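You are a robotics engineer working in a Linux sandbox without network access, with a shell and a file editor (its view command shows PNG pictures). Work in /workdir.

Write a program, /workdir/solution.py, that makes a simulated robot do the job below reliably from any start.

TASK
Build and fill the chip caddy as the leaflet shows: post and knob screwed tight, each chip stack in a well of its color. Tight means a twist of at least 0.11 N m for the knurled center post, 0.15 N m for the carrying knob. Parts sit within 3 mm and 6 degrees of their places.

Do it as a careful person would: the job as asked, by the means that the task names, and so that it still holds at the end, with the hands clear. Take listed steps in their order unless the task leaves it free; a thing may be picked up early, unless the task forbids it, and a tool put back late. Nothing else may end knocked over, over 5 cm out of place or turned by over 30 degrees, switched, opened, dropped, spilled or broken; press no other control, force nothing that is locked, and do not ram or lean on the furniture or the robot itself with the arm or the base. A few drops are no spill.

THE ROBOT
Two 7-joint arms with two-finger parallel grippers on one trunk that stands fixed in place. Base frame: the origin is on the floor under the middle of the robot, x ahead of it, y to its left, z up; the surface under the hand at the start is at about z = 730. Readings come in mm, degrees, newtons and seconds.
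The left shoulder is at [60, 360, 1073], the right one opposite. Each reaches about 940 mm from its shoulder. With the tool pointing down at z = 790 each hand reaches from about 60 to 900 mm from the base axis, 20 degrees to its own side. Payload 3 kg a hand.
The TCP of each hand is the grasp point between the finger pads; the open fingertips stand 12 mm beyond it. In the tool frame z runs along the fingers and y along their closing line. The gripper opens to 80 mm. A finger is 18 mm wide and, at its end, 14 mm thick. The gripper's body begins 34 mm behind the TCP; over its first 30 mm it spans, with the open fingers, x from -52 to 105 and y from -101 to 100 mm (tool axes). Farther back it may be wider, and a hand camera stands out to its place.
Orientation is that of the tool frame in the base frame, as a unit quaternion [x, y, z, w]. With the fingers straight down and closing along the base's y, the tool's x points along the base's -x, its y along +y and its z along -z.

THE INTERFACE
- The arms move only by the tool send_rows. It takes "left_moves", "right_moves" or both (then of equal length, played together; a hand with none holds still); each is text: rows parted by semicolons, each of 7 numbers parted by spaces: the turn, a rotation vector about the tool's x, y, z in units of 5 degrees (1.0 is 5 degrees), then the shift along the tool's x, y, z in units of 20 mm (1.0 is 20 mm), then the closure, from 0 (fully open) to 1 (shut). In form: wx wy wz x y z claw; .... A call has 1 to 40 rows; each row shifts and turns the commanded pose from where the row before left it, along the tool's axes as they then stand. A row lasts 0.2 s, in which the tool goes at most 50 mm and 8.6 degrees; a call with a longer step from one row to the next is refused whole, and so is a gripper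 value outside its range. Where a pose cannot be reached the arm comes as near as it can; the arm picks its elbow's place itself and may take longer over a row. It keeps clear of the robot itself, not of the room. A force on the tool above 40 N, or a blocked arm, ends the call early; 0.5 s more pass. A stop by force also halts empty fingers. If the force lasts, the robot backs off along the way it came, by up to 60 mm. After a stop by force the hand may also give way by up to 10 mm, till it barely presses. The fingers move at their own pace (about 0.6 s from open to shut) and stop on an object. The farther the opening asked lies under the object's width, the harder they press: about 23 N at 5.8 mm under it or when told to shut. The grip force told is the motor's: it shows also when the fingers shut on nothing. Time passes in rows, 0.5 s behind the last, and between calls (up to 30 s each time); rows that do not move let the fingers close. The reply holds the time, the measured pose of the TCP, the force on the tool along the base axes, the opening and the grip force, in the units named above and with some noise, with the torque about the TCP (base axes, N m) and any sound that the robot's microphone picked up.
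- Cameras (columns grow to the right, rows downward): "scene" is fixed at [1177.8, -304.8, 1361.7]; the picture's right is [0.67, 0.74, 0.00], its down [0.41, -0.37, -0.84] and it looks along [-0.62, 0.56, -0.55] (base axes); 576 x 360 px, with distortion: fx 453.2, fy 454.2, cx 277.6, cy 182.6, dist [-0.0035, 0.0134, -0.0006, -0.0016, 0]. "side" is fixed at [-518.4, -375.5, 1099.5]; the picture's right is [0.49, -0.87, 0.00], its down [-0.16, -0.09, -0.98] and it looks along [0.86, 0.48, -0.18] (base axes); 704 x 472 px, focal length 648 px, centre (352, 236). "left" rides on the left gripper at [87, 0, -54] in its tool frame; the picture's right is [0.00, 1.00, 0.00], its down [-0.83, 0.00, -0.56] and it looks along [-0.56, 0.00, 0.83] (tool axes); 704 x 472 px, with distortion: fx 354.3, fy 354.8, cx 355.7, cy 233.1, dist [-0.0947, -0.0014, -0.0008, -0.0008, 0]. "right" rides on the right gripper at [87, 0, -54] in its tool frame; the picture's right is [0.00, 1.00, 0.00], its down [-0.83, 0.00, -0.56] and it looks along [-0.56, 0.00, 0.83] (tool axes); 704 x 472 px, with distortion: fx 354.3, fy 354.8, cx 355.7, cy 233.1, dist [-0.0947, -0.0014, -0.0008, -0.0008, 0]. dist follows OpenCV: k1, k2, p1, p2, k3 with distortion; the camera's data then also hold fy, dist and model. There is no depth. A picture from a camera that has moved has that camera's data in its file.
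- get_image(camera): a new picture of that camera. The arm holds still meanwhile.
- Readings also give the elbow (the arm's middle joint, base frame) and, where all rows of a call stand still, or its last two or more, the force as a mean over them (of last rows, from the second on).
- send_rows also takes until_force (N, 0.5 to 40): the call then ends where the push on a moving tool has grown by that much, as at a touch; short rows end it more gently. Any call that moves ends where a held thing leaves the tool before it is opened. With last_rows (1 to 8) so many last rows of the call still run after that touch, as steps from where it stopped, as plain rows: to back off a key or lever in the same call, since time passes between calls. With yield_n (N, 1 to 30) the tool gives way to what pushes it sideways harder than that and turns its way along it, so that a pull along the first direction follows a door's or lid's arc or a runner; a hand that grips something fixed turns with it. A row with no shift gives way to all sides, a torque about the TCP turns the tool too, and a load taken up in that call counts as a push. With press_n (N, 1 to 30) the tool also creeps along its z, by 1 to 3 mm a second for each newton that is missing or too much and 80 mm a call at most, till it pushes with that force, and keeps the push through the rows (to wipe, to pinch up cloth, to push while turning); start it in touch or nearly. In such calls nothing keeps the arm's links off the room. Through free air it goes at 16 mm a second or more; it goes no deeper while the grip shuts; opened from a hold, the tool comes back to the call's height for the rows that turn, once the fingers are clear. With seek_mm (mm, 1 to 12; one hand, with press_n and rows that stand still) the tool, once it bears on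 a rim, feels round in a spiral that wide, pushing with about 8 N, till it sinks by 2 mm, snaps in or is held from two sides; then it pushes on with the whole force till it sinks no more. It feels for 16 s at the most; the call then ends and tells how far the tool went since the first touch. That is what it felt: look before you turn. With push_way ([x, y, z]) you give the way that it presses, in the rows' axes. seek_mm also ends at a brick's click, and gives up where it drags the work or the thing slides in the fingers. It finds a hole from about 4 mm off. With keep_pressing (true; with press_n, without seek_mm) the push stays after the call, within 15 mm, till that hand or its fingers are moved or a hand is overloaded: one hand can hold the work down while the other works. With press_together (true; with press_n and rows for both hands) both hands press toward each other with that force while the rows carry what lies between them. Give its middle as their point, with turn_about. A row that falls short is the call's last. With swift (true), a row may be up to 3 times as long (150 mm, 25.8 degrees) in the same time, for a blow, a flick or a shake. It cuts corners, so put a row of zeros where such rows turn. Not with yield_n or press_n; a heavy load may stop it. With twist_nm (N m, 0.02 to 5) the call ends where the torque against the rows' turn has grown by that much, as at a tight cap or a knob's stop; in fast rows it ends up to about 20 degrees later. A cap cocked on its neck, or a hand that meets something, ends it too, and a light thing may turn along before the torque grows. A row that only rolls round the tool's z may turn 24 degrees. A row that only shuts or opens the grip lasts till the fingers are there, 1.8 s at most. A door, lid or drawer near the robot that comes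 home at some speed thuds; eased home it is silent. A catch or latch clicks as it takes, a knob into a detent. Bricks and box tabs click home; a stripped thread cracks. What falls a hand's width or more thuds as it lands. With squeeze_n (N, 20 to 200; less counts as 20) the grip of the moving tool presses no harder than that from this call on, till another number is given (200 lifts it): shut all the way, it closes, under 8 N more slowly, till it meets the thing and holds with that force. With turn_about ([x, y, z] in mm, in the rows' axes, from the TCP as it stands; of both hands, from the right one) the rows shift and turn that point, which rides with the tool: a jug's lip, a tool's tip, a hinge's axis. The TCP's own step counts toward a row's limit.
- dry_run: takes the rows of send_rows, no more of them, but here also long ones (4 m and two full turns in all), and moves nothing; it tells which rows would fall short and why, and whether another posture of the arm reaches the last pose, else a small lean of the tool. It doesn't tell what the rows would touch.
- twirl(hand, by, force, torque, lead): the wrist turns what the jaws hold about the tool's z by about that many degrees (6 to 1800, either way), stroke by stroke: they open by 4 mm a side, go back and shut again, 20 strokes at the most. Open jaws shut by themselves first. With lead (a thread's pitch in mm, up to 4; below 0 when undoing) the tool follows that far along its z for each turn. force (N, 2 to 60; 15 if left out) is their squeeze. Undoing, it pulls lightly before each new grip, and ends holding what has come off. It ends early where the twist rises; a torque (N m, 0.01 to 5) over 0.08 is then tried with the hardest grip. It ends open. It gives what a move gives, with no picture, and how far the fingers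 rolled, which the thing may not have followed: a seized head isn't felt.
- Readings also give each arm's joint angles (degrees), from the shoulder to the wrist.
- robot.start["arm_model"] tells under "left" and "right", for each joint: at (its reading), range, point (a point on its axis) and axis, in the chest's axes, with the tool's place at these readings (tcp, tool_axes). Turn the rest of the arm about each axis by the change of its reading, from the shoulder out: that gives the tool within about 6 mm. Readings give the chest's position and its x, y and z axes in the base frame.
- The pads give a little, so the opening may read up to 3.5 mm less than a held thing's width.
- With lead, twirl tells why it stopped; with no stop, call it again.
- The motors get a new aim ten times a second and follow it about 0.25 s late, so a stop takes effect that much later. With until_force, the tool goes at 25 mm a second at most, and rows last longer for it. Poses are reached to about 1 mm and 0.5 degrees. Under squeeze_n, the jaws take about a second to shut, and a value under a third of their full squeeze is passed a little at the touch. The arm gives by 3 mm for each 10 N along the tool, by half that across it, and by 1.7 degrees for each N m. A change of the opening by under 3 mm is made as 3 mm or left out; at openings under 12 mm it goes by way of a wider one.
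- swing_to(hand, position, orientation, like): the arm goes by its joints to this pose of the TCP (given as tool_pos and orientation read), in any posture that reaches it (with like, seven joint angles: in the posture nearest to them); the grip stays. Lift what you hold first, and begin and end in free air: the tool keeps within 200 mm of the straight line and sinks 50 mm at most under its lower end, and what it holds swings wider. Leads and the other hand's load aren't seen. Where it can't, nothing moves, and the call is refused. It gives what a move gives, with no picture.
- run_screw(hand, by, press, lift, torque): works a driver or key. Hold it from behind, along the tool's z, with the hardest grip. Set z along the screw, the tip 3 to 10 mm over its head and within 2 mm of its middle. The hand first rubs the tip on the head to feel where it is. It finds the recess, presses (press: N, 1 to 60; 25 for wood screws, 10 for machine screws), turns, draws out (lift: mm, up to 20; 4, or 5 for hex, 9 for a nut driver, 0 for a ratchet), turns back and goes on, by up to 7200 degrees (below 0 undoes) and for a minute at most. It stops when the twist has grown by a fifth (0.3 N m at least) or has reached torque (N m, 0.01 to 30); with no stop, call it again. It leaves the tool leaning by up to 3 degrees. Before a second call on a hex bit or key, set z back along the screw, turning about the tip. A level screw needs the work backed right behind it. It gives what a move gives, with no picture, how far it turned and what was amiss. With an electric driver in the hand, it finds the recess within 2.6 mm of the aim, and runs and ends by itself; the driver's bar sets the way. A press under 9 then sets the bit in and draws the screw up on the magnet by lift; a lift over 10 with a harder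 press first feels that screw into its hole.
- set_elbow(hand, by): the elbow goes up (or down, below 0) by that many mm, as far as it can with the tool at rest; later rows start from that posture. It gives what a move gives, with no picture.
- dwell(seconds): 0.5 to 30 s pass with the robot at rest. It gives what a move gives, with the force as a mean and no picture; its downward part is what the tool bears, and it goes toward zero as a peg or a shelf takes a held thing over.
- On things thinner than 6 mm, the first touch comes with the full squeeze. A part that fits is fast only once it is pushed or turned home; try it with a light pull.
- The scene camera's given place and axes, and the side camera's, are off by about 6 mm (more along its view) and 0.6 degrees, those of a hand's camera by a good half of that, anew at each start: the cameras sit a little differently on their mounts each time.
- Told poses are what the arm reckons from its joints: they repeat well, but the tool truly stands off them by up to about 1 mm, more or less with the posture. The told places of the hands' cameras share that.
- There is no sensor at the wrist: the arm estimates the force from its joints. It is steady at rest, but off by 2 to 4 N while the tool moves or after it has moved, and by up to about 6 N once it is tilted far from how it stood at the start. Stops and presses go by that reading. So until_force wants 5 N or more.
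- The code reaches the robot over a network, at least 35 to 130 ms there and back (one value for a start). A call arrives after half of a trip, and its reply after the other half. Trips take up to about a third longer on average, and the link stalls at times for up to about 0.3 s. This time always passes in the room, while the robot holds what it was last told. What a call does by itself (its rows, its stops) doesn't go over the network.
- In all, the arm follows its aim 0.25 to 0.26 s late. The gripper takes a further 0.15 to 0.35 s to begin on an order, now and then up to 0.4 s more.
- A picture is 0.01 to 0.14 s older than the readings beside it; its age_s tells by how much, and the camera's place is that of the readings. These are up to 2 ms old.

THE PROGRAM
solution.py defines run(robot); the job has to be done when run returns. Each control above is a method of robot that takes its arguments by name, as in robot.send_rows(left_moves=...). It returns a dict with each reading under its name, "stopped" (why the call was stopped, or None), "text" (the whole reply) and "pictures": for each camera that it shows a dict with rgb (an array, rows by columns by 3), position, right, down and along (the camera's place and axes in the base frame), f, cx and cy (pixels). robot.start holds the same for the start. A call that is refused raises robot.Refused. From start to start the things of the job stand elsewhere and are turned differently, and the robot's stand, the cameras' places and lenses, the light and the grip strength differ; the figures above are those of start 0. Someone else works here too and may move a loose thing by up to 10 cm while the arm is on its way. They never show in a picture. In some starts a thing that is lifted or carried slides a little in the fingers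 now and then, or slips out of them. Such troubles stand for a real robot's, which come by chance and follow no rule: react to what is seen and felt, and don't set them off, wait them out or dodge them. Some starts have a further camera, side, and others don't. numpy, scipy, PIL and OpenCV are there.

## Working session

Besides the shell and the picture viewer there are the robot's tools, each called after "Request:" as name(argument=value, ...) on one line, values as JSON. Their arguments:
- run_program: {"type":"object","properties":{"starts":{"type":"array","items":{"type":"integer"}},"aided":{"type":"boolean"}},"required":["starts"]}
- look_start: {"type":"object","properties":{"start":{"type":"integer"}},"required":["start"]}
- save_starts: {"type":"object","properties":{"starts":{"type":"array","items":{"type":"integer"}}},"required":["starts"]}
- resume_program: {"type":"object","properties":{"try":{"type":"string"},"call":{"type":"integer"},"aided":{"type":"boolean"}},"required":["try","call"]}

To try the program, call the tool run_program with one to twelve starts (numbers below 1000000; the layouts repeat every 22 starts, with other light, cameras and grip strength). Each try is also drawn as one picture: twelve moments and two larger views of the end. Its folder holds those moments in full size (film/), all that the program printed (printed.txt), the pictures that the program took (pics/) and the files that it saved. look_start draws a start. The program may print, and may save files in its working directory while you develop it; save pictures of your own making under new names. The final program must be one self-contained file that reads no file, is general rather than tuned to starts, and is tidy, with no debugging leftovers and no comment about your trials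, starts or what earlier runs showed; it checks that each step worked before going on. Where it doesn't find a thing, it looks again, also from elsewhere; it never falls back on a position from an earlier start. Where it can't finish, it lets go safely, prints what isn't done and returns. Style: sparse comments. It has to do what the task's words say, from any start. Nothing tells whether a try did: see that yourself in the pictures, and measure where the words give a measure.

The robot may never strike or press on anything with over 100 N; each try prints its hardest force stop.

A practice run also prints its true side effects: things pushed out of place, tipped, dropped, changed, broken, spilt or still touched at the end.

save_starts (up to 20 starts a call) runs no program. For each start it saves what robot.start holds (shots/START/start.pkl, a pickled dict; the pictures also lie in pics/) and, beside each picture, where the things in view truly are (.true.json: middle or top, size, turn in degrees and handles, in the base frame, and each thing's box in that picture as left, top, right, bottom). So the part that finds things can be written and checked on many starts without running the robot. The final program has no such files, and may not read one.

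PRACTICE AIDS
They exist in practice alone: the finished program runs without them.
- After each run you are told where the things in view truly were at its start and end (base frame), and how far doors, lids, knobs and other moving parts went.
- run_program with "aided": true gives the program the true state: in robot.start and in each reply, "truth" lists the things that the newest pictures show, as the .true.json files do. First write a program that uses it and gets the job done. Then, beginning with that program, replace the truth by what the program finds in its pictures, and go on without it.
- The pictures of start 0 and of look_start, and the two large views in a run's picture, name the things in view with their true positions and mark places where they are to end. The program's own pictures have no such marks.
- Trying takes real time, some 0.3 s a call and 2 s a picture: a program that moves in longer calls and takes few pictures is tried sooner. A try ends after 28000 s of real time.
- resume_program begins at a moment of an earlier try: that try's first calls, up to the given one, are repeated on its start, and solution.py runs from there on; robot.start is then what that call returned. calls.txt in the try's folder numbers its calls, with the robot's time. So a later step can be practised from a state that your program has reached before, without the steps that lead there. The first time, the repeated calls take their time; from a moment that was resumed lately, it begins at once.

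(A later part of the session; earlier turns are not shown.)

View /workdir/runs/044_start114/film.png

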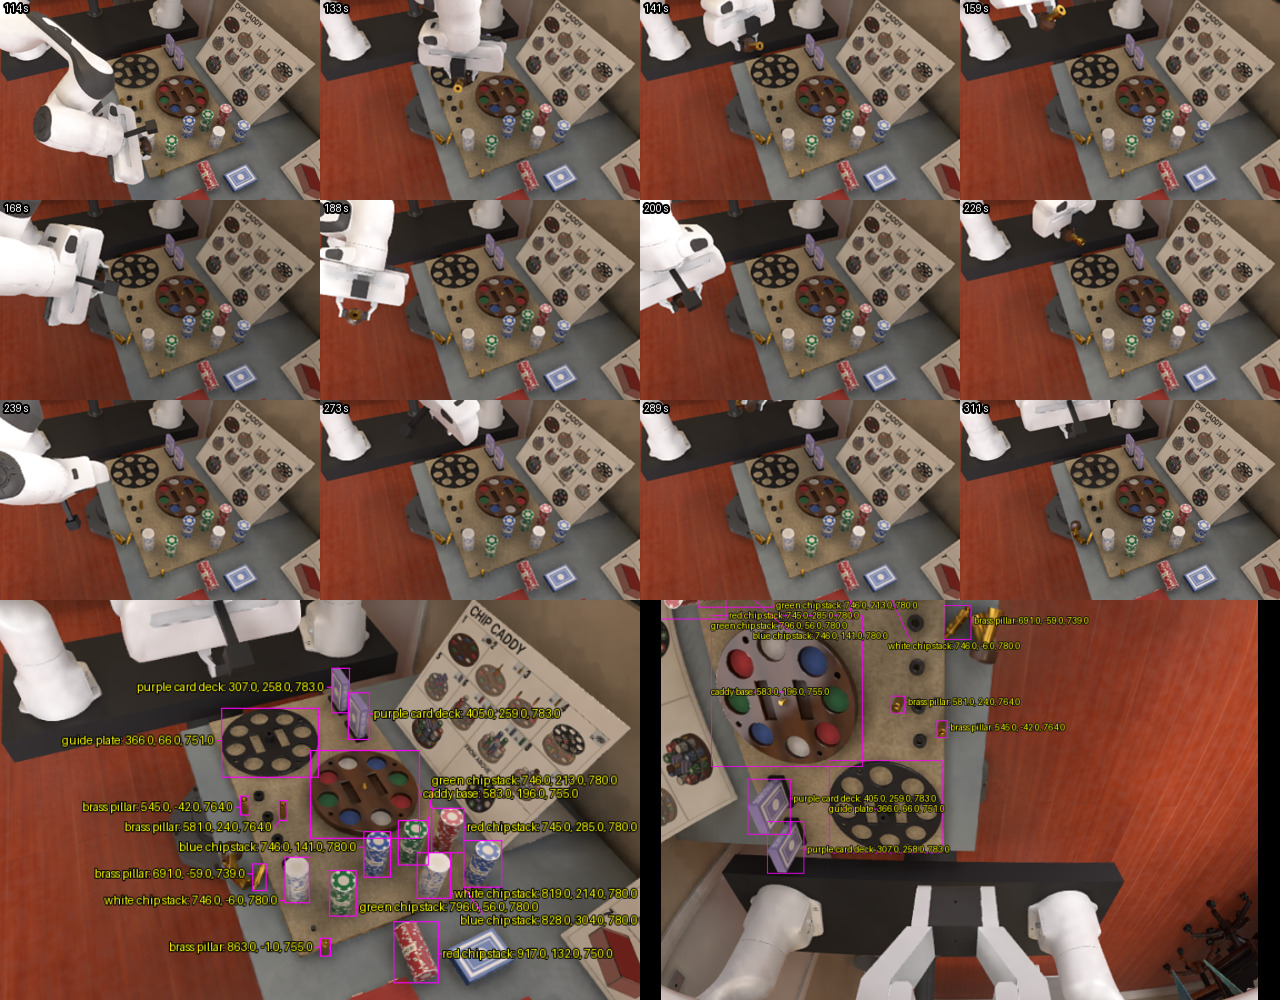

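```bash
cd /workdir && grep -h -i -E "crack|thud|click|sound" runs/04[2]*/log.txt runs/036*/log.txt | sed -e 's/.*\[\x27/[/' | sed -e 's/([0-9]*s)//' | sort | uniq -c | sort -rn | head; awk 'length>120 {print FILENAME":"FNR": "length}' src/*.py; python3 -c "import pyflakes" 2>&1; cat src/00_head.py src/10_shapes.py
```

```text
      3 [heard: thud'] 
      1 [heard: thud, thud'] 
src/50_find.py:213: 122
src/50_find.py:218: 121
src/55_relief.py:109: 122
src/60_plan.py:51: 123
src/62_route.py:21: 122
src/62_route.py:55: 124
src/62_route.py:56: 123
src/65_moves.py:39: 125
src/65_moves.py:106: 121
src/70_job.py:222: 122
src/70_job.py:226: 124
Traceback (most recent call last):
  File "<string>", line 1, in <module>
    import pyflakes
ModuleNotFoundError: No module named 'pyflakes'
"""Builds and fills the chip caddy: post, pillars, guide plate, decks, chip stacks, knob.

Lengths are in mm and angles in degrees; poses are 4x4 matrices in the robot's base frame.
"""
import itertools
from collections import namedtuple
from contextlib import suppress
from functools import cached_property, lru_cache, partial

import cv2
import numpy as np
from scipy.ndimage import gaussian_filter
from scipy.optimize import linear_sum_assignment
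from scipy.spatial import cKDTree
from scipy.spatial.transform import Rotation

X, Y, UP = np.eye(3)
TABLE = np.array([[200.0, -300.0], [1040.0, 560.0]])  # corners of the area that is searched
TABLE_HEIGHT = 730.0


class Trouble(Exception):
    """A step did not work out as planned."""


class Refusal(Trouble):
    """A move could not be begun; nothing was disturbed."""


# ---------------------------------------------------------------- geometry

def unit(v):
    v = np.asarray(v, float)
    return v / np.maximum(np.linalg.norm(v, axis=-1, keepdims=True), 1e-12)


def rotation(vector):
    return Rotation.from_rotvec(vector, degrees=True).as_matrix()


def rotation_vector(R):
    return Rotation.from_matrix(R).as_rotvec(degrees=True)


def turn(axis, angle):
    return rotation(np.multiply.outer(angle, axis))


def pose(R=np.eye(3), p=(0, 0, 0)):
    R, p = np.asarray(R, float), np.asarray(p, float)
    T = np.zeros(np.broadcast_shapes(R.shape[:-2], p.shape[:-1]) + (4, 4))
    T[..., :3, :3], T[..., :3, 3], T[..., 3, 3] = R, p, 1
    return T


def inverse(T):
    R = np.swapaxes(T[..., :3, :3], -1, -2)
    return pose(R, -(R @ T[..., :3, 3:])[..., 0])


def carry(T, points):
    return points @ np.swapaxes(T[..., :3, :3], -1, -2) + T[..., None, :3, 3]


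def moved(T, shift):
    return pose(T[..., :3, :3], T[..., :3, 3] + shift)


def apart(A, B):
    """The distance and the angle between two poses."""
    return np.array([np.linalg.norm(A[:3, 3] - B[:3, 3]), np.linalg.norm(rotation_vector(A[:3, :3].T @ B[:3, :3]))])


def angle(a, b):
    return np.degrees(np.arccos(np.clip(np.sum(unit(a) * unit(b), -1), -1, 1)))


def angle_about(axis, a, b):
    return np.degrees(np.arctan2(np.cross(a, b) @ axis, np.sum(a * b, -1) - (a @ axis) * (b @ axis)))


def along(z, x=None):
    """A rotation with the given z axis and its x axis near the given direction."""
    z = unit(z)
    if x is None:
        x = np.where(np.abs(z[..., 2:]) > 0.8, X, UP)
    y = unit(np.cross(z, x))
    return np.stack([np.cross(y, z), y, np.broadcast_to(z, y.shape)], -1)


def between(A, B, share):
    swing = rotation_vector(A[:3, :3].T @ B[:3, :3])
    return pose(A[:3, :3] @ turn(swing, share), A[:3, 3] + np.multiply.outer(share, B[:3, 3] - A[:3, 3]))


def grid(*axes):
    return np.stack(np.meshgrid(*axes, indexing="ij"), -1).reshape(-1, len(axes)).astype(float)


def span(low, high, step):
    return np.linspace(low, high, int(np.ceil(abs(high - low) / step)) + 1)


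def circle(count, phase=0.0):
    a = np.radians(phase + np.arange(count) * 360 / count)
    return np.stack([np.cos(a), np.sin(a), 0 * a], -1)


DOWN = np.diag([-1.0, 1.0, -1.0])
# ---------------------------------------------------------------- shapes of the parts

def rod(radius, low, high, at=(0, 0)):
    return [at[0], at[1], low, high, radius, 0]


def block(half_x, half_y, low, high, at=(0, 0)):
    return [at[0], at[1], low, high, half_x, half_y]


def crossings(solids, origin, rays):
    """Where rays enter and leave the side walls, and the end planes, of upright rods and blocks."""
    x, y, low, high, half_x, half_y = solids.T
    dx, dy, dz = np.where(np.abs(rays) < 1e-9, 1e-9, rays).T[..., None]
    x, y = x - origin[0], y - origin[1]
    a, b = dx * dx + dy * dy, x * dx + y * dy
    root = np.sqrt(np.maximum(b * b - a * (x * x + y * y - half_x * half_x), 0))
    enter, leave = (b - root) / a, (b + root) / a
    if half_y.any():
        wide, deep = half_x / np.abs(dx), half_y / np.abs(dy)
        enter = np.where(half_y > 0, np.maximum(x / dx - wide, y / dy - deep), enter)
        leave = np.where(half_y > 0, np.minimum(x / dx + wide, y / dy + deep), leave)
    bottom, top = (low - origin[2]) / dz, (high - origin[2]) / dz
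    return enter, leave, np.minimum(bottom, top), np.maximum(bottom, top)


def rims(solid, step):
    """Points on the sharp edges of a solid, with the edges' directions."""
    x, y, low, high, half_x, half_y = solid
    if not half_y:
        ring = circle(int(np.clip(6.3 * half_x / step, 16, 120)))
        return [np.c_[ring * half_x + (x, y, z), np.cross(UP, ring)] for z in (low, high)]
    half, lines = np.array([half_x, half_y, (high - low) / 2]), []
    for k, way in enumerate(np.eye(3)):
        points = grid(*[span(1.5 - h, h - 1.5, step) if i == k else (-h, h) for i, h in enumerate(half)])
        lines.append(np.c_[points + (x, y, (low + high) / 2), np.tile(way, (len(points), 1))])
    return lines


def filling(solid, step):
    """Points all through a solid, its faces included."""
    x, y, low, high, half_x, half_y = solid
    if half_y:
        flat = grid(span(-half_x, half_x, step), span(-half_y, half_y, step), [0])
    else:
        flat = np.concatenate([r * circle(int(6.3 * r / step) + 1) for r in span(0, half_x, step)])
    return np.concatenate([flat + (x, y, z) for z in span(low, high, step)])


class Shape:
    """A union of upright rods and blocks, less some holes; z is the part's own axis."""

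    def __init__(self, solids, holes=(), step=3.0):
        self.solids, self.holes, self.step = np.array(solids, float), np.array(holes, float), step
        self.edges = np.concatenate([edge for solid in (*solids, *holes) for edge in rims(solid, step)])
        self.low, self.high = self.solids[:, 2].min(), self.solids[:, 3].max()
        self.middle = UP * (self.low + self.high) / 2
        self.reversal = pose(turn(X, 180), 2 * self.middle)
        self.radius = np.hypot(*self.edges[:, :2].T).max()
        self.size = np.linalg.norm(self.edges[:, :3] - self.middle, axis=1).max()

    @cached_property
    def body(self):
        """Points close together on and near the surface."""
        points = np.concatenate([filling(solid, 1.4) for solid in self.solids])
        return points[self.distance(points).min(1) > -1]

    @cached_property
    def core(self):
        """Points spread through the inside."""
        points = np.concatenate([filling(solid, 3.5) for solid in self.solids])
        return points[self.distance(points).min(1) < -1]

    def distance(self, points):
        """How far each point lies outside each solid; below zero within it."""
        x, y, low, high, half_x, half_y = self.solids.T
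        x, y, z = np.abs(points[..., :1] - x), np.abs(points[..., 1:2] - y), points[..., 2:]
        aside = np.where(half_y > 0, np.maximum(x - half_x, y - half_y), np.hypot(x, y) - half_x)
        return np.maximum(aside, np.maximum(low - z, z - high))

    def hit(self, origin, rays):
        """How far along each ray the shape is met."""
        enter, leave, first, last = crossings(self.solids, origin, rays)
        enter = np.maximum(enter, first)
        reach = np.where((enter < np.minimum(leave, last)) & (enter > 0), enter, np.inf).min(1)
        if len(self.holes):
            enter, leave, first, last = crossings(self.holes, origin, rays)
            reach[((enter < first) & (last < leave) & (reach[:, None] > first - 1e-6)).any(1)] = np.inf
        return reach

    def outline(self, eye):
        """Points of the silhouette as seen from the eye, and the directions that lead out of it."""
        edges = [self.edges]
        for x, y, low, high, radius, _ in self.solids[self.solids[:, 5] == 0]:
            toward = np.arctan2(eye[1] - y, eye[0] - x)
            aside = np.arccos(radius / max(np.hypot(eye[0] - x, eye[1] - y), radius))
            for a in (toward - aside, toward + aside):
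                limb = grid([x + radius * np.cos(a)], [y + radius * np.sin(a)],
                            span(low + 0.7, high - 0.7, self.step * 0.7))
                edges.append(np.c_[limb, np.tile(UP, (len(limb), 1))])
        points, tangents = np.hsplit(np.concatenate(edges), 2)
        across = unit(np.cross(points - eye, tangents))
        ahead, behind = (np.isfinite(self.hit(eye, points - eye + side * across)) for side in (0.2, -0.2))
        return points[ahead != behind], np.where(behind[:, None], across, -across)[ahead != behind]


WELLS = list(zip(["white", "red", "green", "blue"] * 2, 78 * circle(8)))
SOCKETS = 95 * circle(4, 22.5)
POCKETS = 29.7 * circle(2, 90)
MAT, BASE_HEIGHT, WELL_DEPTH, POCKET_DEPTH, SOCKET_DEPTH, PLATE_LEVEL = 9.0, 20.0, 8.4, 8.4, 6.2, 36.8

BASE = Shape([rod(108, -BASE_HEIGHT, 0), rod(3.7, 0, 13)],
             [rod(20.4, -WELL_DEPTH, 0, at) for _, at in WELLS], step=4)
PLATE = Shape([rod(107.5, 0, 5), rod(11, 5, 24)],
              [rod(20.7, 0, 5, at) for _, at in WELLS] + [rod(4.5, 0, 5, at) for at in SOCKETS]
              + [block(30.5, 10.2, 0, 5, at) for at in POCKETS], step=5)
POST = Shape([rod(11.7, 0, 34.5), rod(3.8, 34.5, 69)], step=2)
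PILLAR = Shape([rod(3.75, 0, 8), rod(6.75, 8, 43), rod(3.75, 43, 51)], step=1.6)
KNOB = Shape([rod(10.7, 0, 13), rod(7.5, 13, 41), rod(14, 42.5, 46), rod(18.7, 46, 61), rod(13, 61, 64)], step=2)
STACK = Shape([rod(19.5, 0, 83)])
DECK = Shape([block(29, 9, 0, 89)])

# Sections of a finger along the tool's z: z, half width, inner and outer face from the half opening.
FINGER = [(12, 9, 0, 14), (-5, 9, 0, 14), (-5.1, 9, 7, 14), (-23, 11, 10, 25), (-36, 14, 4, 30)]
PAD, PAD_MIDDLE = 8.5, 3.5  # half the size of a finger's pad, and its place along the tool


class Part:
    """A part of the caddy, where it was last seen; its seat is its pose on the base, once it is there."""

    def __init__(self, name, place, seat=None):
        self.name, self.place, self.seat = name, place, seat
        self.shape, self.materials = KINDS[name][:2]
        self.quality, self.dropped = 0.0, False

    @property
    def centre(self):
        return carry(self.place, self.shape.middle[None])[0]

    @property
    def tilt(self):
        return angle(self.place[:3, 2], UP)

    @property
    def lowest(self):
        return carry(self.place, self.shape.edges[:, :3])[:, 2].min()

    @property
    def body(self):
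        return carry(self.place, self.shape.body)

    @property
    def reversible(self):
        return self.shape in (PILLAR, STACK, DECK)

    def put_upright(self):
        """Names the lower end of a part whose ends are alike its foot."""
        if self.reversible and self.tilt > 140:
            self.place = self.place @ self.shape.reversal

    def offset(self, place):
        """How far the part's middle is from where it would be at this place, and by what angle it is turned."""
        own, other = self.place[:3, :3], place[:3, :3]
        swing = angle(own[:, 2], other[:, 2])
        if self.shape in (DECK, PLATE):
            swing = max(swing, 90 - abs(90 - angle(own[:, 0], other[:, 0])))
        return np.array([np.linalg.norm(self.centre - carry(place, self.shape.middle[None])[0]), swing])

    def distance(self, points):
        return self.shape.distance(carry(inverse(self.place), points)).min(-1)

    def overlaps(self, other):
        return np.mean(other.distance(carry(self.place, self.shape.core)) < 0) > 0.15


# Shape, the material of each of its solids, and how many there are.
KINDS = {"base": (BASE, ["wood", "brass"], 1), "plate": (PLATE, ["black"] * 2, 1),
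         **{f"{colour} stack": (STACK, [colour], 2) for colour in ("red", "green", "blue", "white")},
         "deck": (DECK, ["purple"], 2), "knob": (KNOB, ["brass"] * 2 + ["wood"] * 3, 1),
         "post": (POST, ["brass"] * 2, 1), "pillar": (PILLAR, ["brass"] * 3, 4)}
```

```bash
cd /workdir && cat src/20_view.py src/25_fit.py src/50_find.py
```

```text
# ---------------------------------------------------------------- pictures

def ramp(value, zero, one):
    return np.clip((value - zero) / (one - zero), 0, 1)


def disc(radius):
    x, y = np.ogrid[-int(radius):int(radius) + 1, -int(radius):int(radius) + 1]
    return (np.hypot(x, y) <= radius + 0.3).astype(np.uint8)


def camera_pose(picture):
    axes = np.array([picture["right"], picture["down"], picture["along"]]).T
    return pose(Rotation.from_matrix(axes).as_matrix(), picture["position"])


class View:
    """One picture of a hand camera, with the place it was taken from."""

    def __init__(self, picture, arm):
        self.arm, self.opening = arm, arm.opening
        self.rgb = np.ascontiguousarray(picture["rgb"], np.uint8)
        self.told = camera_pose(picture)
        self.tool = self.told @ inverse(arm.camera)
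        self.focal = np.array([picture["f"], picture.get("fy", picture["f"])])
        self.centre = np.array([picture["cx"], picture["cy"]])
        self.lens = np.array(picture.get("dist", np.zeros(5)), float)
        self.mask_fingers()

    @cached_property
    def smooth(self):
        return cv2.GaussianBlur(self.rgb.astype(np.float32), (0, 0), 0.6)

    @cached_property
    def materials(self):
        """For each material, how much each pixel looks like it, from 0 to 255."""
        light = np.log(self.smooth * (180 / self.arm.white).astype(np.float32) + 10)
        level, red, blue = light.mean(2), light[..., 0] - light[..., 1], light[..., 2] - light[..., 1]
        hue, strength = np.degrees(np.arctan2(blue, red)), np.hypot(red, blue)

        def tinted(middle, width, least):
            off = np.abs((hue - middle + 180) % 360 - 180)
            return ramp(off, 1.3 * width, 0.8 * width) * ramp(strength, 0.75 * least, 1.25 * least)

        def blur(image, size):
            return cv2.GaussianBlur(image, (0, 0), size)

        def closed(image, size):
            return cv2.morphologyEx(image, cv2.MORPH_CLOSE, disc(size))

        def opened(image, size):
            return cv2.morphologyEx(image, cv2.MORPH_OPEN, disc(size))

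        spotted = ramp(opened(closed(np.abs(blur(level, 0.5) - blur(level, 2)), 3), 5), 0.012, 0.03)
        neutral = ramp(np.hypot(blur(red, 1) + 0.03, blur(blue, 1) - 0.03), 0.17, 0.12)
        maps = {"brass": tinted(-74, 16, 0.44), "wood": tinted(-38, 17, 0.18) * ramp(level, 5.1, 4.8),
                "black": ramp(level, 4.85, 4.6) * ramp(strength, 0.2, 0.13),
                "purple": closed(opened(tinted(78, 18, 0.1), 1) * ramp(level, 4.3, 4.6), 5),
                "red": closed(tinted(0, 16, 0.18), 5) * closed(spotted, 12),
                "green": closed(tinted(-143, 22, 0.15), 5),
                "blue": closed(tinted(115, 15, 0.22), 5),
                "white": opened(closed(neutral * np.maximum(spotted * ramp(blur(level, 2), 4.5, 4.8),
                                                            ramp(level, 5.4, 5.55)), 2), 5),
                "mat": tinted(-69, 15, 0.13) * ramp(strength, 0.42, 0.34) * ramp(level, 4.3, 4.6),
                "table": tinted(155, 30, 0.055) * ramp(strength, 0.2, 0.16) * ramp(level, 4.3, 4.6)}
        return {material: np.rint(255 * share).astype(np.uint8) for material, share in maps.items()}

    def shows(self, material, points):
        return sample(self.materials[material], self.project(points)) / 255

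    def mask_fingers(self):
        """Marks the pixels that show the room."""
        mask = np.zeros(self.rgb.shape[:2], np.float32)
        mask[5:-12, 5:-5] = 1
        for side in (1, -1):
            for upper, lower in zip(FINGER, FINGER[1:]):
                corners = [(x, side * (self.opening / 2 + y), z) for z, half, inner, outer in (upper, lower)
                           for x in (-half, half) for y in (inner, outer)]
                cv2.fillConvexPoly(mask, self.hull(carry(self.tool, np.array(corners))), 0)
        self.open = cv2.erode(mask, np.ones((7, 7)))

    @property
    def place(self):
        return self.told @ self.arm.mount

    @property
    def eye(self):
        return self.place[:3, 3]

    def project(self, points):
        place = self.place
        q = (points - place[:3, 3]) @ place[:3, :3]
        depth = np.maximum(q[..., 2], 1e-3)
        x, y = np.clip(q[..., 0] / depth, -1.5, 1.5), np.clip(q[..., 1] / depth, -1.0, 1.0)
        k1, k2, p1, p2, k3 = self.lens
        r = x * x + y * y
        bulge = 1 + r * (k1 + r * (k2 + r * k3)) + 2 * (p1 * y + p2 * x)
        return np.stack([x * bulge + p2 * r, y * bulge + p1 * r], -1) * self.focal + self.centre

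    def hull(self, points):
        return cv2.convexHull(np.rint(self.project(points)).astype(np.int32))
# ---------------------------------------------------------------- fitting shapes to pictures

def sample(image, pixels, outside=0):
    flat = np.reshape(pixels, (-1, 1, 2)) if np.ndim(pixels) != 3 else pixels
    found = cv2.remap(image, flat.astype(np.float32), None, cv2.INTER_LINEAR, borderValue=outside)
    return found.reshape(np.shape(pixels)[:-1] + image.shape[2:])


def likeness(colours, inside, outside):
    """For each colour, how much more it is found among the inside samples than the outside ones."""
    light = np.log(colours + 10)
    features = np.stack([light.mean(-1) * 5 - 11, (light[..., 0] - light[..., 1]) * 12 + 12,
                         (light[..., 2] - light[..., 1]) * 12 + 12])
    bins = np.ravel_multi_index(tuple(features.astype(int)), (18, 26, 26), mode="clip")
    ours, theirs = (gaussian_filter(np.bincount(bins[:, chosen].ravel(), minlength=18 * 26 * 26)
                                    .reshape(18, 26, 26) / chosen.sum(), 0.6).ravel()[bins]
                    for chosen in (inside, outside))
    return (ours + 0.01) / (ours + theirs + 0.02)


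def unhidden(view, points, others, size):
    """Which points of a part of this size the view shows, with the other parts in the way."""
    eye, seen = view.eye, sample(view.open, view.project(points)) > 0.99
    sight = unit(points.mean(0) - eye)
    for other in others:
        offset = other.centre - eye
        if np.linalg.norm(offset - (offset @ sight) * sight) < other.shape.size + size:
            back = inverse(other.place)
            seen &= other.shape.hit(carry(back, eye[None])[0], (points - eye) @ back[:3, :3].T) > 0.995
    return seen


def trace(view, shape, place, others, reach):
    """Finds the shape's border in a picture, within reach of where it is expected."""
    points, outward = shape.outline(carry(inverse(place), view.eye[None])[0])
    world = carry(place, points)
    pixels = view.project(world)
    seen = np.flatnonzero(unhidden(view, world, others, shape.size))
    seen = seen[np.unique(pixels[seen] // 1.5, axis=0, return_index=True)[1]]
    if len(seen) < 12:
        return None
    points, pixels = points[seen], pixels[seen]
    normals = view.project(world[seen] + 0.2 * outward[seen] @ place[:3, :3].T) - pixels
    scale = np.median(np.linalg.norm(normals, axis=1)) / 0.2
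    normals = unit(normals)

    step = max(reach * scale, 1.8) / 8
    offsets = np.arange(-16, 17) * step
    colours = sample(view.smooth, pixels[:, None] + normals[:, None] * offsets[:, None])
    depth = min(16 * step, 1.5 * shape.radius * scale)
    total = np.cumsum(likeness(colours, (offsets < -2 * step) & (offsets >= -max(depth, 4 * step)),
                               offsets > 2 * step), 1)
    at = np.arange(8, 25)
    fall = (total[:, at - 1] - total[:, at - 8] - total[:, at + 7] + total[:, at]) / 7
    slope = np.linalg.norm(colours[:, at + 1] - colours[:, at - 1], axis=2)
    slope /= slope.max(1, keepdims=True) + 4 * step
    merit = (np.maximum(fall, 0) + 0.08) * slope * np.exp(-0.5 * ((at - 16) / 10) ** 2)
    best = np.arange(len(points)), merit.argmax(1)
    found = pixels + normals * offsets[at][best[1], None]
    return view, points, found, normals, np.clip(fall[best] * 2.5, 0, 1) * slope[best], scale


def fit(shape, start, views, spread, others=(), reaches=(4, 2.5, 1.5, 1, 1), frame=None, arm=None):
    """Refines a shape's pose from its outline; tells the pose and what share of the outline agrees.

    The spread (three shifts and three turns, about its middle or in the frame) says how far the start may be off.
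    With an arm given, the mount of its camera is refined too.
    """
    frame = pose(p=carry(start, shape.middle[None])[0]) if frame is None else frame
    mount = arm.mount if arm else None
    spread = np.r_[0.3, spread, [4, 4, 4, 0.5, 0.5, 0.5] if arm else []]

    def arrange(x):
        if arm:
            arm.mount = mount @ pose(rotation(x[10:13]), x[7:10])
        return frame @ pose(rotation(x[4:7]), x[1:4]) @ inverse(frame) @ start

    def misses(x):
        place = arrange(x)
        return np.concatenate([np.sum((view.project(carry(place, points)) - found) * normals, 1) + x[0]
                               for view, points, found, normals, _, _ in traces])

    x = np.zeros(len(spread))
    for reach in reaches:
        place = arrange(x)
        traces = [t for t in (trace(view, shape, place, others, reach) for view in views) if t]
        if not traces:
            return arrange(x * 0), 0.0
        trust = np.concatenate([t[4] for t in traces])
        scale = np.concatenate([np.full(len(t[4]), t[5]) for t in traces])
        miss = misses(x)
        slopes = np.stack([(misses(x + 0.01 * nudge) - miss) / 0.01 for nudge in np.eye(len(x))], 1)
        change = np.zeros(len(x))
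        for share in (1, 0.5, 0.25):
            blur = np.maximum(share * reach * scale, 0.6)
            weights = 0.5 * trust / (1 + ((miss + slopes @ change) / blur) ** 2)
            change = np.linalg.solve(slopes.T * weights @ slopes + np.diag(spread ** -2.0),
                                     -slopes.T * weights @ miss - x / spread ** 2)
        x += change
    close = np.abs(misses(x)) < np.maximum(1.2, 0.6 * scale)
    return arrange(x), float(np.mean(trust * close))
# ---------------------------------------------------------------- finding the parts

def plane(xs, ys, z):
    return grid(xs, ys, [z]).reshape(len(xs), len(ys), 3)


def share_of(views, points, materials, known=()):
    """In what share of the views each point looks like each material, where no known part may hide it."""
    total = np.zeros((len(materials),) + points.shape[:-1], np.float32)
    count = total + 0.4
    for view in views:
        pixels = np.array([view.project(row) for row in points], np.float32)
        free = view.open.copy()
        for part in known:
            cv2.fillConvexPoly(free, view.hull(carry(part.place, part.shape.edges[:, :3])), 0)
        for k, material in enumerate(materials):
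            shown = view.materials[material] * view.open / 255
            total[k] += sample(shown, pixels)
            count[k] += sample(np.maximum(shown, free), pixels)
    total /= count
    return total, count


def spot_base(views, z):
    """A rough pose of the base, from the ring of colours in its wells."""
    xs, ys = (np.arange(*ends, 3.0) for ends in TABLE.T)
    total, count = 0, 0.3
    for view in views:
        pixels = view.project(plane(xs, ys, z - 4))
        light, seen = np.log(sample(view.smooth, pixels) + 10), sample(view.open, pixels)[..., None]
        total, count = total + seen * (light - light.mean(-1, keepdims=True)), count + seen
    tints = dict(zip(("red", "green", "blue"), cv2.split(cv2.blur(total / count, (8, 8)))))
    best = (-np.inf, None)
    for R in turn(UP, np.arange(-90, 90, 4.0)):
        shown = [np.roll(tints[colour], -np.rint(R @ at / 3).astype(int)[:2], (0, 1))
                 for colour, at in WELLS if colour != "white"]
        merit = np.minimum(shown, 0.45).mean(0) + np.min(shown, 0)
        i, j = np.unravel_index(merit.argmax(), merit.shape)
        if merit[i, j] > best[0]:
            best = merit[i, j], pose(R, (xs[i], ys[j], z))
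    return best[1]


def spot_plate(views, z):
    """A rough pose of the guide plate, from its black face and the holes in it."""
    xs, ys = (np.arange(*ends, 3.0) for ends in TABLE.T)
    black = share_of(views, plane(xs, ys, z + 4), ["black"])[0][0]
    near = grid(np.arange(-120, 121, 3), np.arange(-120, 121, 3), [2])
    best = (-np.inf, None)
    for R in turn(UP, np.arange(-90, 90, 3.0)):
        solid = np.isfinite(PLATE.hit(1e5 * UP, near @ R - 1e5 * UP))
        rest = ~solid & (np.hypot(*near[:, :2].T) < 120)
        merit = cv2.filter2D(black, -1, (solid / solid.sum() - rest / rest.sum()).reshape(81, 81))
        i, j = np.unravel_index(merit.argmax(), merit.shape)
        if merit[i, j] > best[0]:
            best = merit[i, j], pose(R, (xs[i], ys[j], z))
    return best[1]


def white_of(views, base):
    """The colour that a camera gives to the base's white wells."""
    floors = [at + 7 * circle(8) - WELL_DEPTH * UP for colour, at in WELLS if colour == "white"]
    pixels = [view.project(carry(base, np.concatenate(floors))) for view in views]
    return np.median(np.concatenate([sample(view.smooth, p)[sample(view.open, p) > 0.99]
                                     for view, p in zip(views, pixels)]), 0)


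def colouring(part, views, others):
    """What share of the part's place shows the part's materials."""
    shown, others = [], [other for other in others if other is not part]
    for solid, material in zip(part.shape.solids, part.materials):
        core = solid - np.r_[0, 0, -1, 1, 1.5, 1.5 * (solid[5] > 0)]
        points = carry(part.place, filling(core, 2 * part.shape.step))
        for view in views:
            seen = unhidden(view, points, others, part.shape.size)
            shown.append(view.shows(material, points)[seen])
    return np.concatenate(shown).sum() / (sum(map(len, shown)) + 20)


def overflow(part, views, others):
    """What share of the surroundings of the part's outline shows its materials too, as on a larger thing."""
    shown = []
    for view in views:
        points, outward = part.shape.outline(carry(inverse(part.place), view.eye[None])[0])
        points = carry(part.place, points + 4 * outward)
        alike = [view.shows(material, points) for material in part.materials]
        shown.append(np.max(alike, 0)[unhidden(view, points, others, part.shape.size)])
    return np.concatenate(shown).sum() / (sum(map(len, shown)) + 20)


def is_shown(part, views, others):
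    """Whether the part's last fit is borne out, by its outline alone or with its colours."""
    return part.quality > 0.72 or part.quality > 0.42 and part.quality * colouring(part, views, others) > 0.2


def sightings(part, views, others):
    """What share of the part each view shows."""
    points, others = carry(part.place, part.shape.edges[::5, :3]), [other for other in others if other is not part]
    return np.array([unhidden(view, points, others, part.shape.size).mean() for view in views])


def refine(part, views, others, ground, doubt):
    """Fits a resting part anew to the nearest views that show it."""
    others = [other for other in others if other is not part]
    worth = sightings(part, views, others) / [np.linalg.norm(view.eye - part.centre) for view in views]
    views = [views[k] for k in np.argsort(worth)[::-1][:10] if worth[k] > 0]
    swing = doubt * 60 / part.shape.size
    reaches = [r for r in (9, 6, 4, 4, 2.5, 2.5) if r <= 1.5 * doubt] + [1.5, 1, 1]
    part.place, part.quality = fit(part.shape, part.place, views, [doubt] * 3 + [swing] * 3, others, reaches)

    # What stands is plumb and has its foot on the mat or the table; a frame may hide a deck's foot.
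    part.put_upright()
    level = ground + MAT * (part.lowest > ground + MAT / 2)
    if part.tilt < 4 and abs(part.place[2, 3] - level) < (12 if part.name == "deck" else 3):
        plumb = pose(along(UP, part.place[:3, 0]), (*part.centre[:2], level))
        part.place, part.quality = fit(part.shape, plumb, views, [doubt, doubt, 0.05, 0.01, 0.01, swing], others,
                                       (2.5, 1.5, 1))
    elif -3 < part.lowest - level < 1.5:
        if abs(part.tilt - 90) < 2.5 and part.shape is not KNOB:
            R = along(part.place[:3, 2] * (1, 1, 0), part.place[:3, 0])
            part.place = pose(R, part.centre - R @ part.shape.middle)
        part.place = moved(part.place, (level - part.lowest) * UP)


def refine_held(part, view, others, proof):
    """Fits a held part anew. It may have slid down or swung about the pads, if there is enough proof of that."""
    closing = view.tool[:3, 1]
    pads = pose(along(closing, UP), carry(view.tool, PAD_MIDDLE * UP[None])[0])

    def trial(slide, swing, spread, reaches):
        start = pads @ pose(turn(UP, swing), -slide * X) @ inverse(pads) @ part.place
        place, quality = fit(part.shape, start, [view], spread, others, reaches, pads)
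        outline = carry(place, part.shape.outline(carry(inverse(place), view.eye[None])[0])[0])
        pixels = view.project(outline)[unhidden(view, outline, others, part.shape.size)]
        change = inverse(pads) @ place @ inverse(part.place) @ pads
        rise, aside = change[:2, 3]
        oddness = 0.5 * (aside ** 2 + max(rise, 0) ** 2) + 0.05 * abs(rise) + 0.2 * apart(change, np.eye(4))[1]
        return (quality - 0.5) * len(np.unique(pixels // 8, axis=0)) - proof * oddness, quality, place

    best = trial(0, 0, [1.5, 0.4, 0.4, 0.5, 0.5, 0.7], (2.5, 1.5, 1, 0.7))
    if best[1] < 0.9:
        slipped = max((trial(slide, swing, [4, 0.5, 0.4, 0.5, 0.5, 3], (6, 4, 2.5, 1.5, 1, 0.7))
                       for slide, swing in itertools.product((2, 9, 17), (0, -14, 14))), key=lambda found: found[0])
        if slipped[0] > max(best[0], 0) + 4 * proof:
            best = slipped
    evidence, part.quality, place = best
    if evidence > 2:
        part.place = place


class Finder:
    """Looks for small parts in a box of space, by the materials that the views agree on."""

    CELL = 3.5

    def __init__(self, views, box, ground, known, names):
        self.views, self.ground, self.known = views, ground, known
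        axes = [np.arange(*ends, self.CELL) for ends in (*box.T, (ground - 4, ground + 118))]
        self.points = grid(*axes).reshape(*map(len, axes), 3).astype(np.float32)
        self.materials = sorted({material for name in names for material in KINDS[name][1]})
        tall = [part for part in known if part.shape.size < 100]
        shares = share_of(views, self.points.reshape(len(axes[0]), -1, 3), self.materials, tall)[0]
        self.votes = np.square(shares, out=shares).reshape(-1, *self.points.shape[:3])
        self.random = np.random.default_rng(len(views) + len(known))
        for part in known:
            self.clear(part)

    def cells(self, points):
        index = np.rint((points - self.points[0, 0, 0]) / self.CELL).astype(int)
        return tuple(np.moveaxis(np.clip(index, 0, np.array(self.points.shape[:3]) - 1), -1, 0))

    def clear(self, part):
        box = tuple(slice(a, b + 1) for a, b in self.cells(part.centre + np.outer((-1, 1), [part.shape.size + 8] * 3)))
        points = self.points[box]
        self.votes[(slice(None), *box)] *= part.distance(points.reshape(-1, 3)).reshape(points.shape[:3]) > 2.5

    def seeds(self, name, count):
        shape, materials, _ = KINDS[name]
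        field = gaussian_filter(self.votes[self.materials.index(materials[0])], shape.solids[0, 4] / 2 / self.CELL)
        field = field[:, :, self.points[0, 0, :, 2] < self.ground + 30 + shape.high / 2].max(2)
        for _ in range(count):
            i, j = np.unravel_index(field.argmax(), field.shape)
            if field[i, j] < 0.06:
                return
            yield self.points[i, j, 0]
            cv2.circle(field, (int(j), int(i)), int((shape.radius + 10) / self.CELL), 0, -1)

    def guess(self, name, seed):
        """The resting pose near the seed that best fills the votes and leaves few around it."""
        shape, materials, _ = KINDS[name]
        random = self.random
        probes = random.uniform(-1, 1, (6000, 3)) * (np.array([shape.radius, shape.radius, shape.high / 2]) + 8)
        gaps = shape.distance(probes + shape.middle)
        inner, outer = np.flatnonzero(gaps.min(1) < -1.5)[:70], np.flatnonzero(np.abs(gaps.min(1) - 6) < 2)[:70]
        chosen = np.r_[inner, outer]
        layers = np.array([self.materials.index(m) for m in materials])[gaps[chosen].argmin(1)]
        weights = np.r_[np.full(len(inner), 1 / len(inner)), np.full(len(outer), -0.8 / len(outer))]
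        corners = shape.edges[::4, :3] - shape.middle

        # Heading, tilt, x, y, how far above the table the part's lowest point is, and its turn about its own axis.
        count, tilts = 1000, [0, 0, 0, 20, 45, 70, 90, 90, 90, 100] + [125, 180, 180] * (shape is KNOB)
        trials = np.c_[random.uniform(0, 360, count), random.choice(tilts, count),
                       seed[:2] + random.normal(0, shape.size / 3.5, (count, 2)),
                       random.choice([0, MAT, MAT, MAT + 5, MAT + BASE_HEIGHT], count),
                       random.choice([0, 0, 0, 0, 90], count)]
        for scatter in (1, 0.7, 0.5, 0.35, 0.25, 0):
            R = turn(UP, trials[:, 0]) @ turn(X, trials[:, 1]) @ turn(UP, trials[:, 5])
            centres = np.c_[trials[:, 2:4], self.ground + np.clip(trials[:, 4], 0, 36) - (R[:, 2] @ corners.T).min(1)]
            merit = self.votes[(layers, *self.cells(carry(pose(R, centres), probes[chosen])))] @ weights
            merit -= 0.004 * np.maximum(trials[:, 4] - MAT, 0)
            order = np.argsort(-merit)[:30]
            trials = np.repeat(trials[order], 12, 0)
            trials += scatter * random.normal(0, (14, 10, 5, 5, 3, 0), trials.shape) * (random.random(trials.shape) < 0.6)
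        best = order[0]
        return merit[best], pose(R[best], centres[best] - R[best] @ shape.middle)

    def settle(self, part):
        """The best fit near a guess. A part fits fairly well when slid or turned a little, the post even end for end."""
        refine(part, self.views, self.known, self.ground, 4)
        nudges = [(0, 0)] + [(0, -11), (0, 11)] * int(part.tilt > 45) + [(-16, 0), (16, 0)] * (part.shape is DECK)
        changes = [pose(turn(UP, spin), slide * UP) for spin, slide in nudges if 0.3 < part.quality < 0.62]
        changes += [pose(turn(X, 180), POST.solids[0, 3] * UP)] * (part.shape is POST)
        rivals = [Part(part.name, part.place @ change) for change in changes]
        for rival in rivals:
            refine(rival, self.views, self.known, self.ground, 4)
        return max([part] + rivals, key=lambda found: found.quality * (found.lowest > self.ground - 5))

    def find(self, name, count, least):
        """Adds the best few parts of this name to the known ones, if their outlines agree well enough."""
        guesses = sorted((self.guess(name, seed) for seed in self.seeds(name, 3 * count + 8)), key=lambda g: -g[0])
        tried, fitted = [], []
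        for merit, place in guesses:
            part = Part(name, place)
            if merit < 0.08 or len(fitted) >= count and len(tried) >= count + 2:
                break
            if any(np.linalg.norm(part.centre - c) < 6 for c in tried) or any(part.overlaps(f[1]) for f in fitted):
                continue
            tried.append(part.centre)
            part = self.settle(part)
            evidence = part, self.views, self.known
            merit = part.quality * (colouring(*evidence) - overflow(*evidence)) * ramp(sightings(*evidence).sum(), 1, 3)
            if part.quality > least and merit > 0.5 * least and part.lowest > self.ground - 5:
                fitted.append((merit, part))
        for _, part in sorted(fitted, key=lambda f: -f[0]):
            if count and not any(part.overlaps(other) for other in self.known):
                self.known.append(part)
                self.clear(part)
                count -= 1
```

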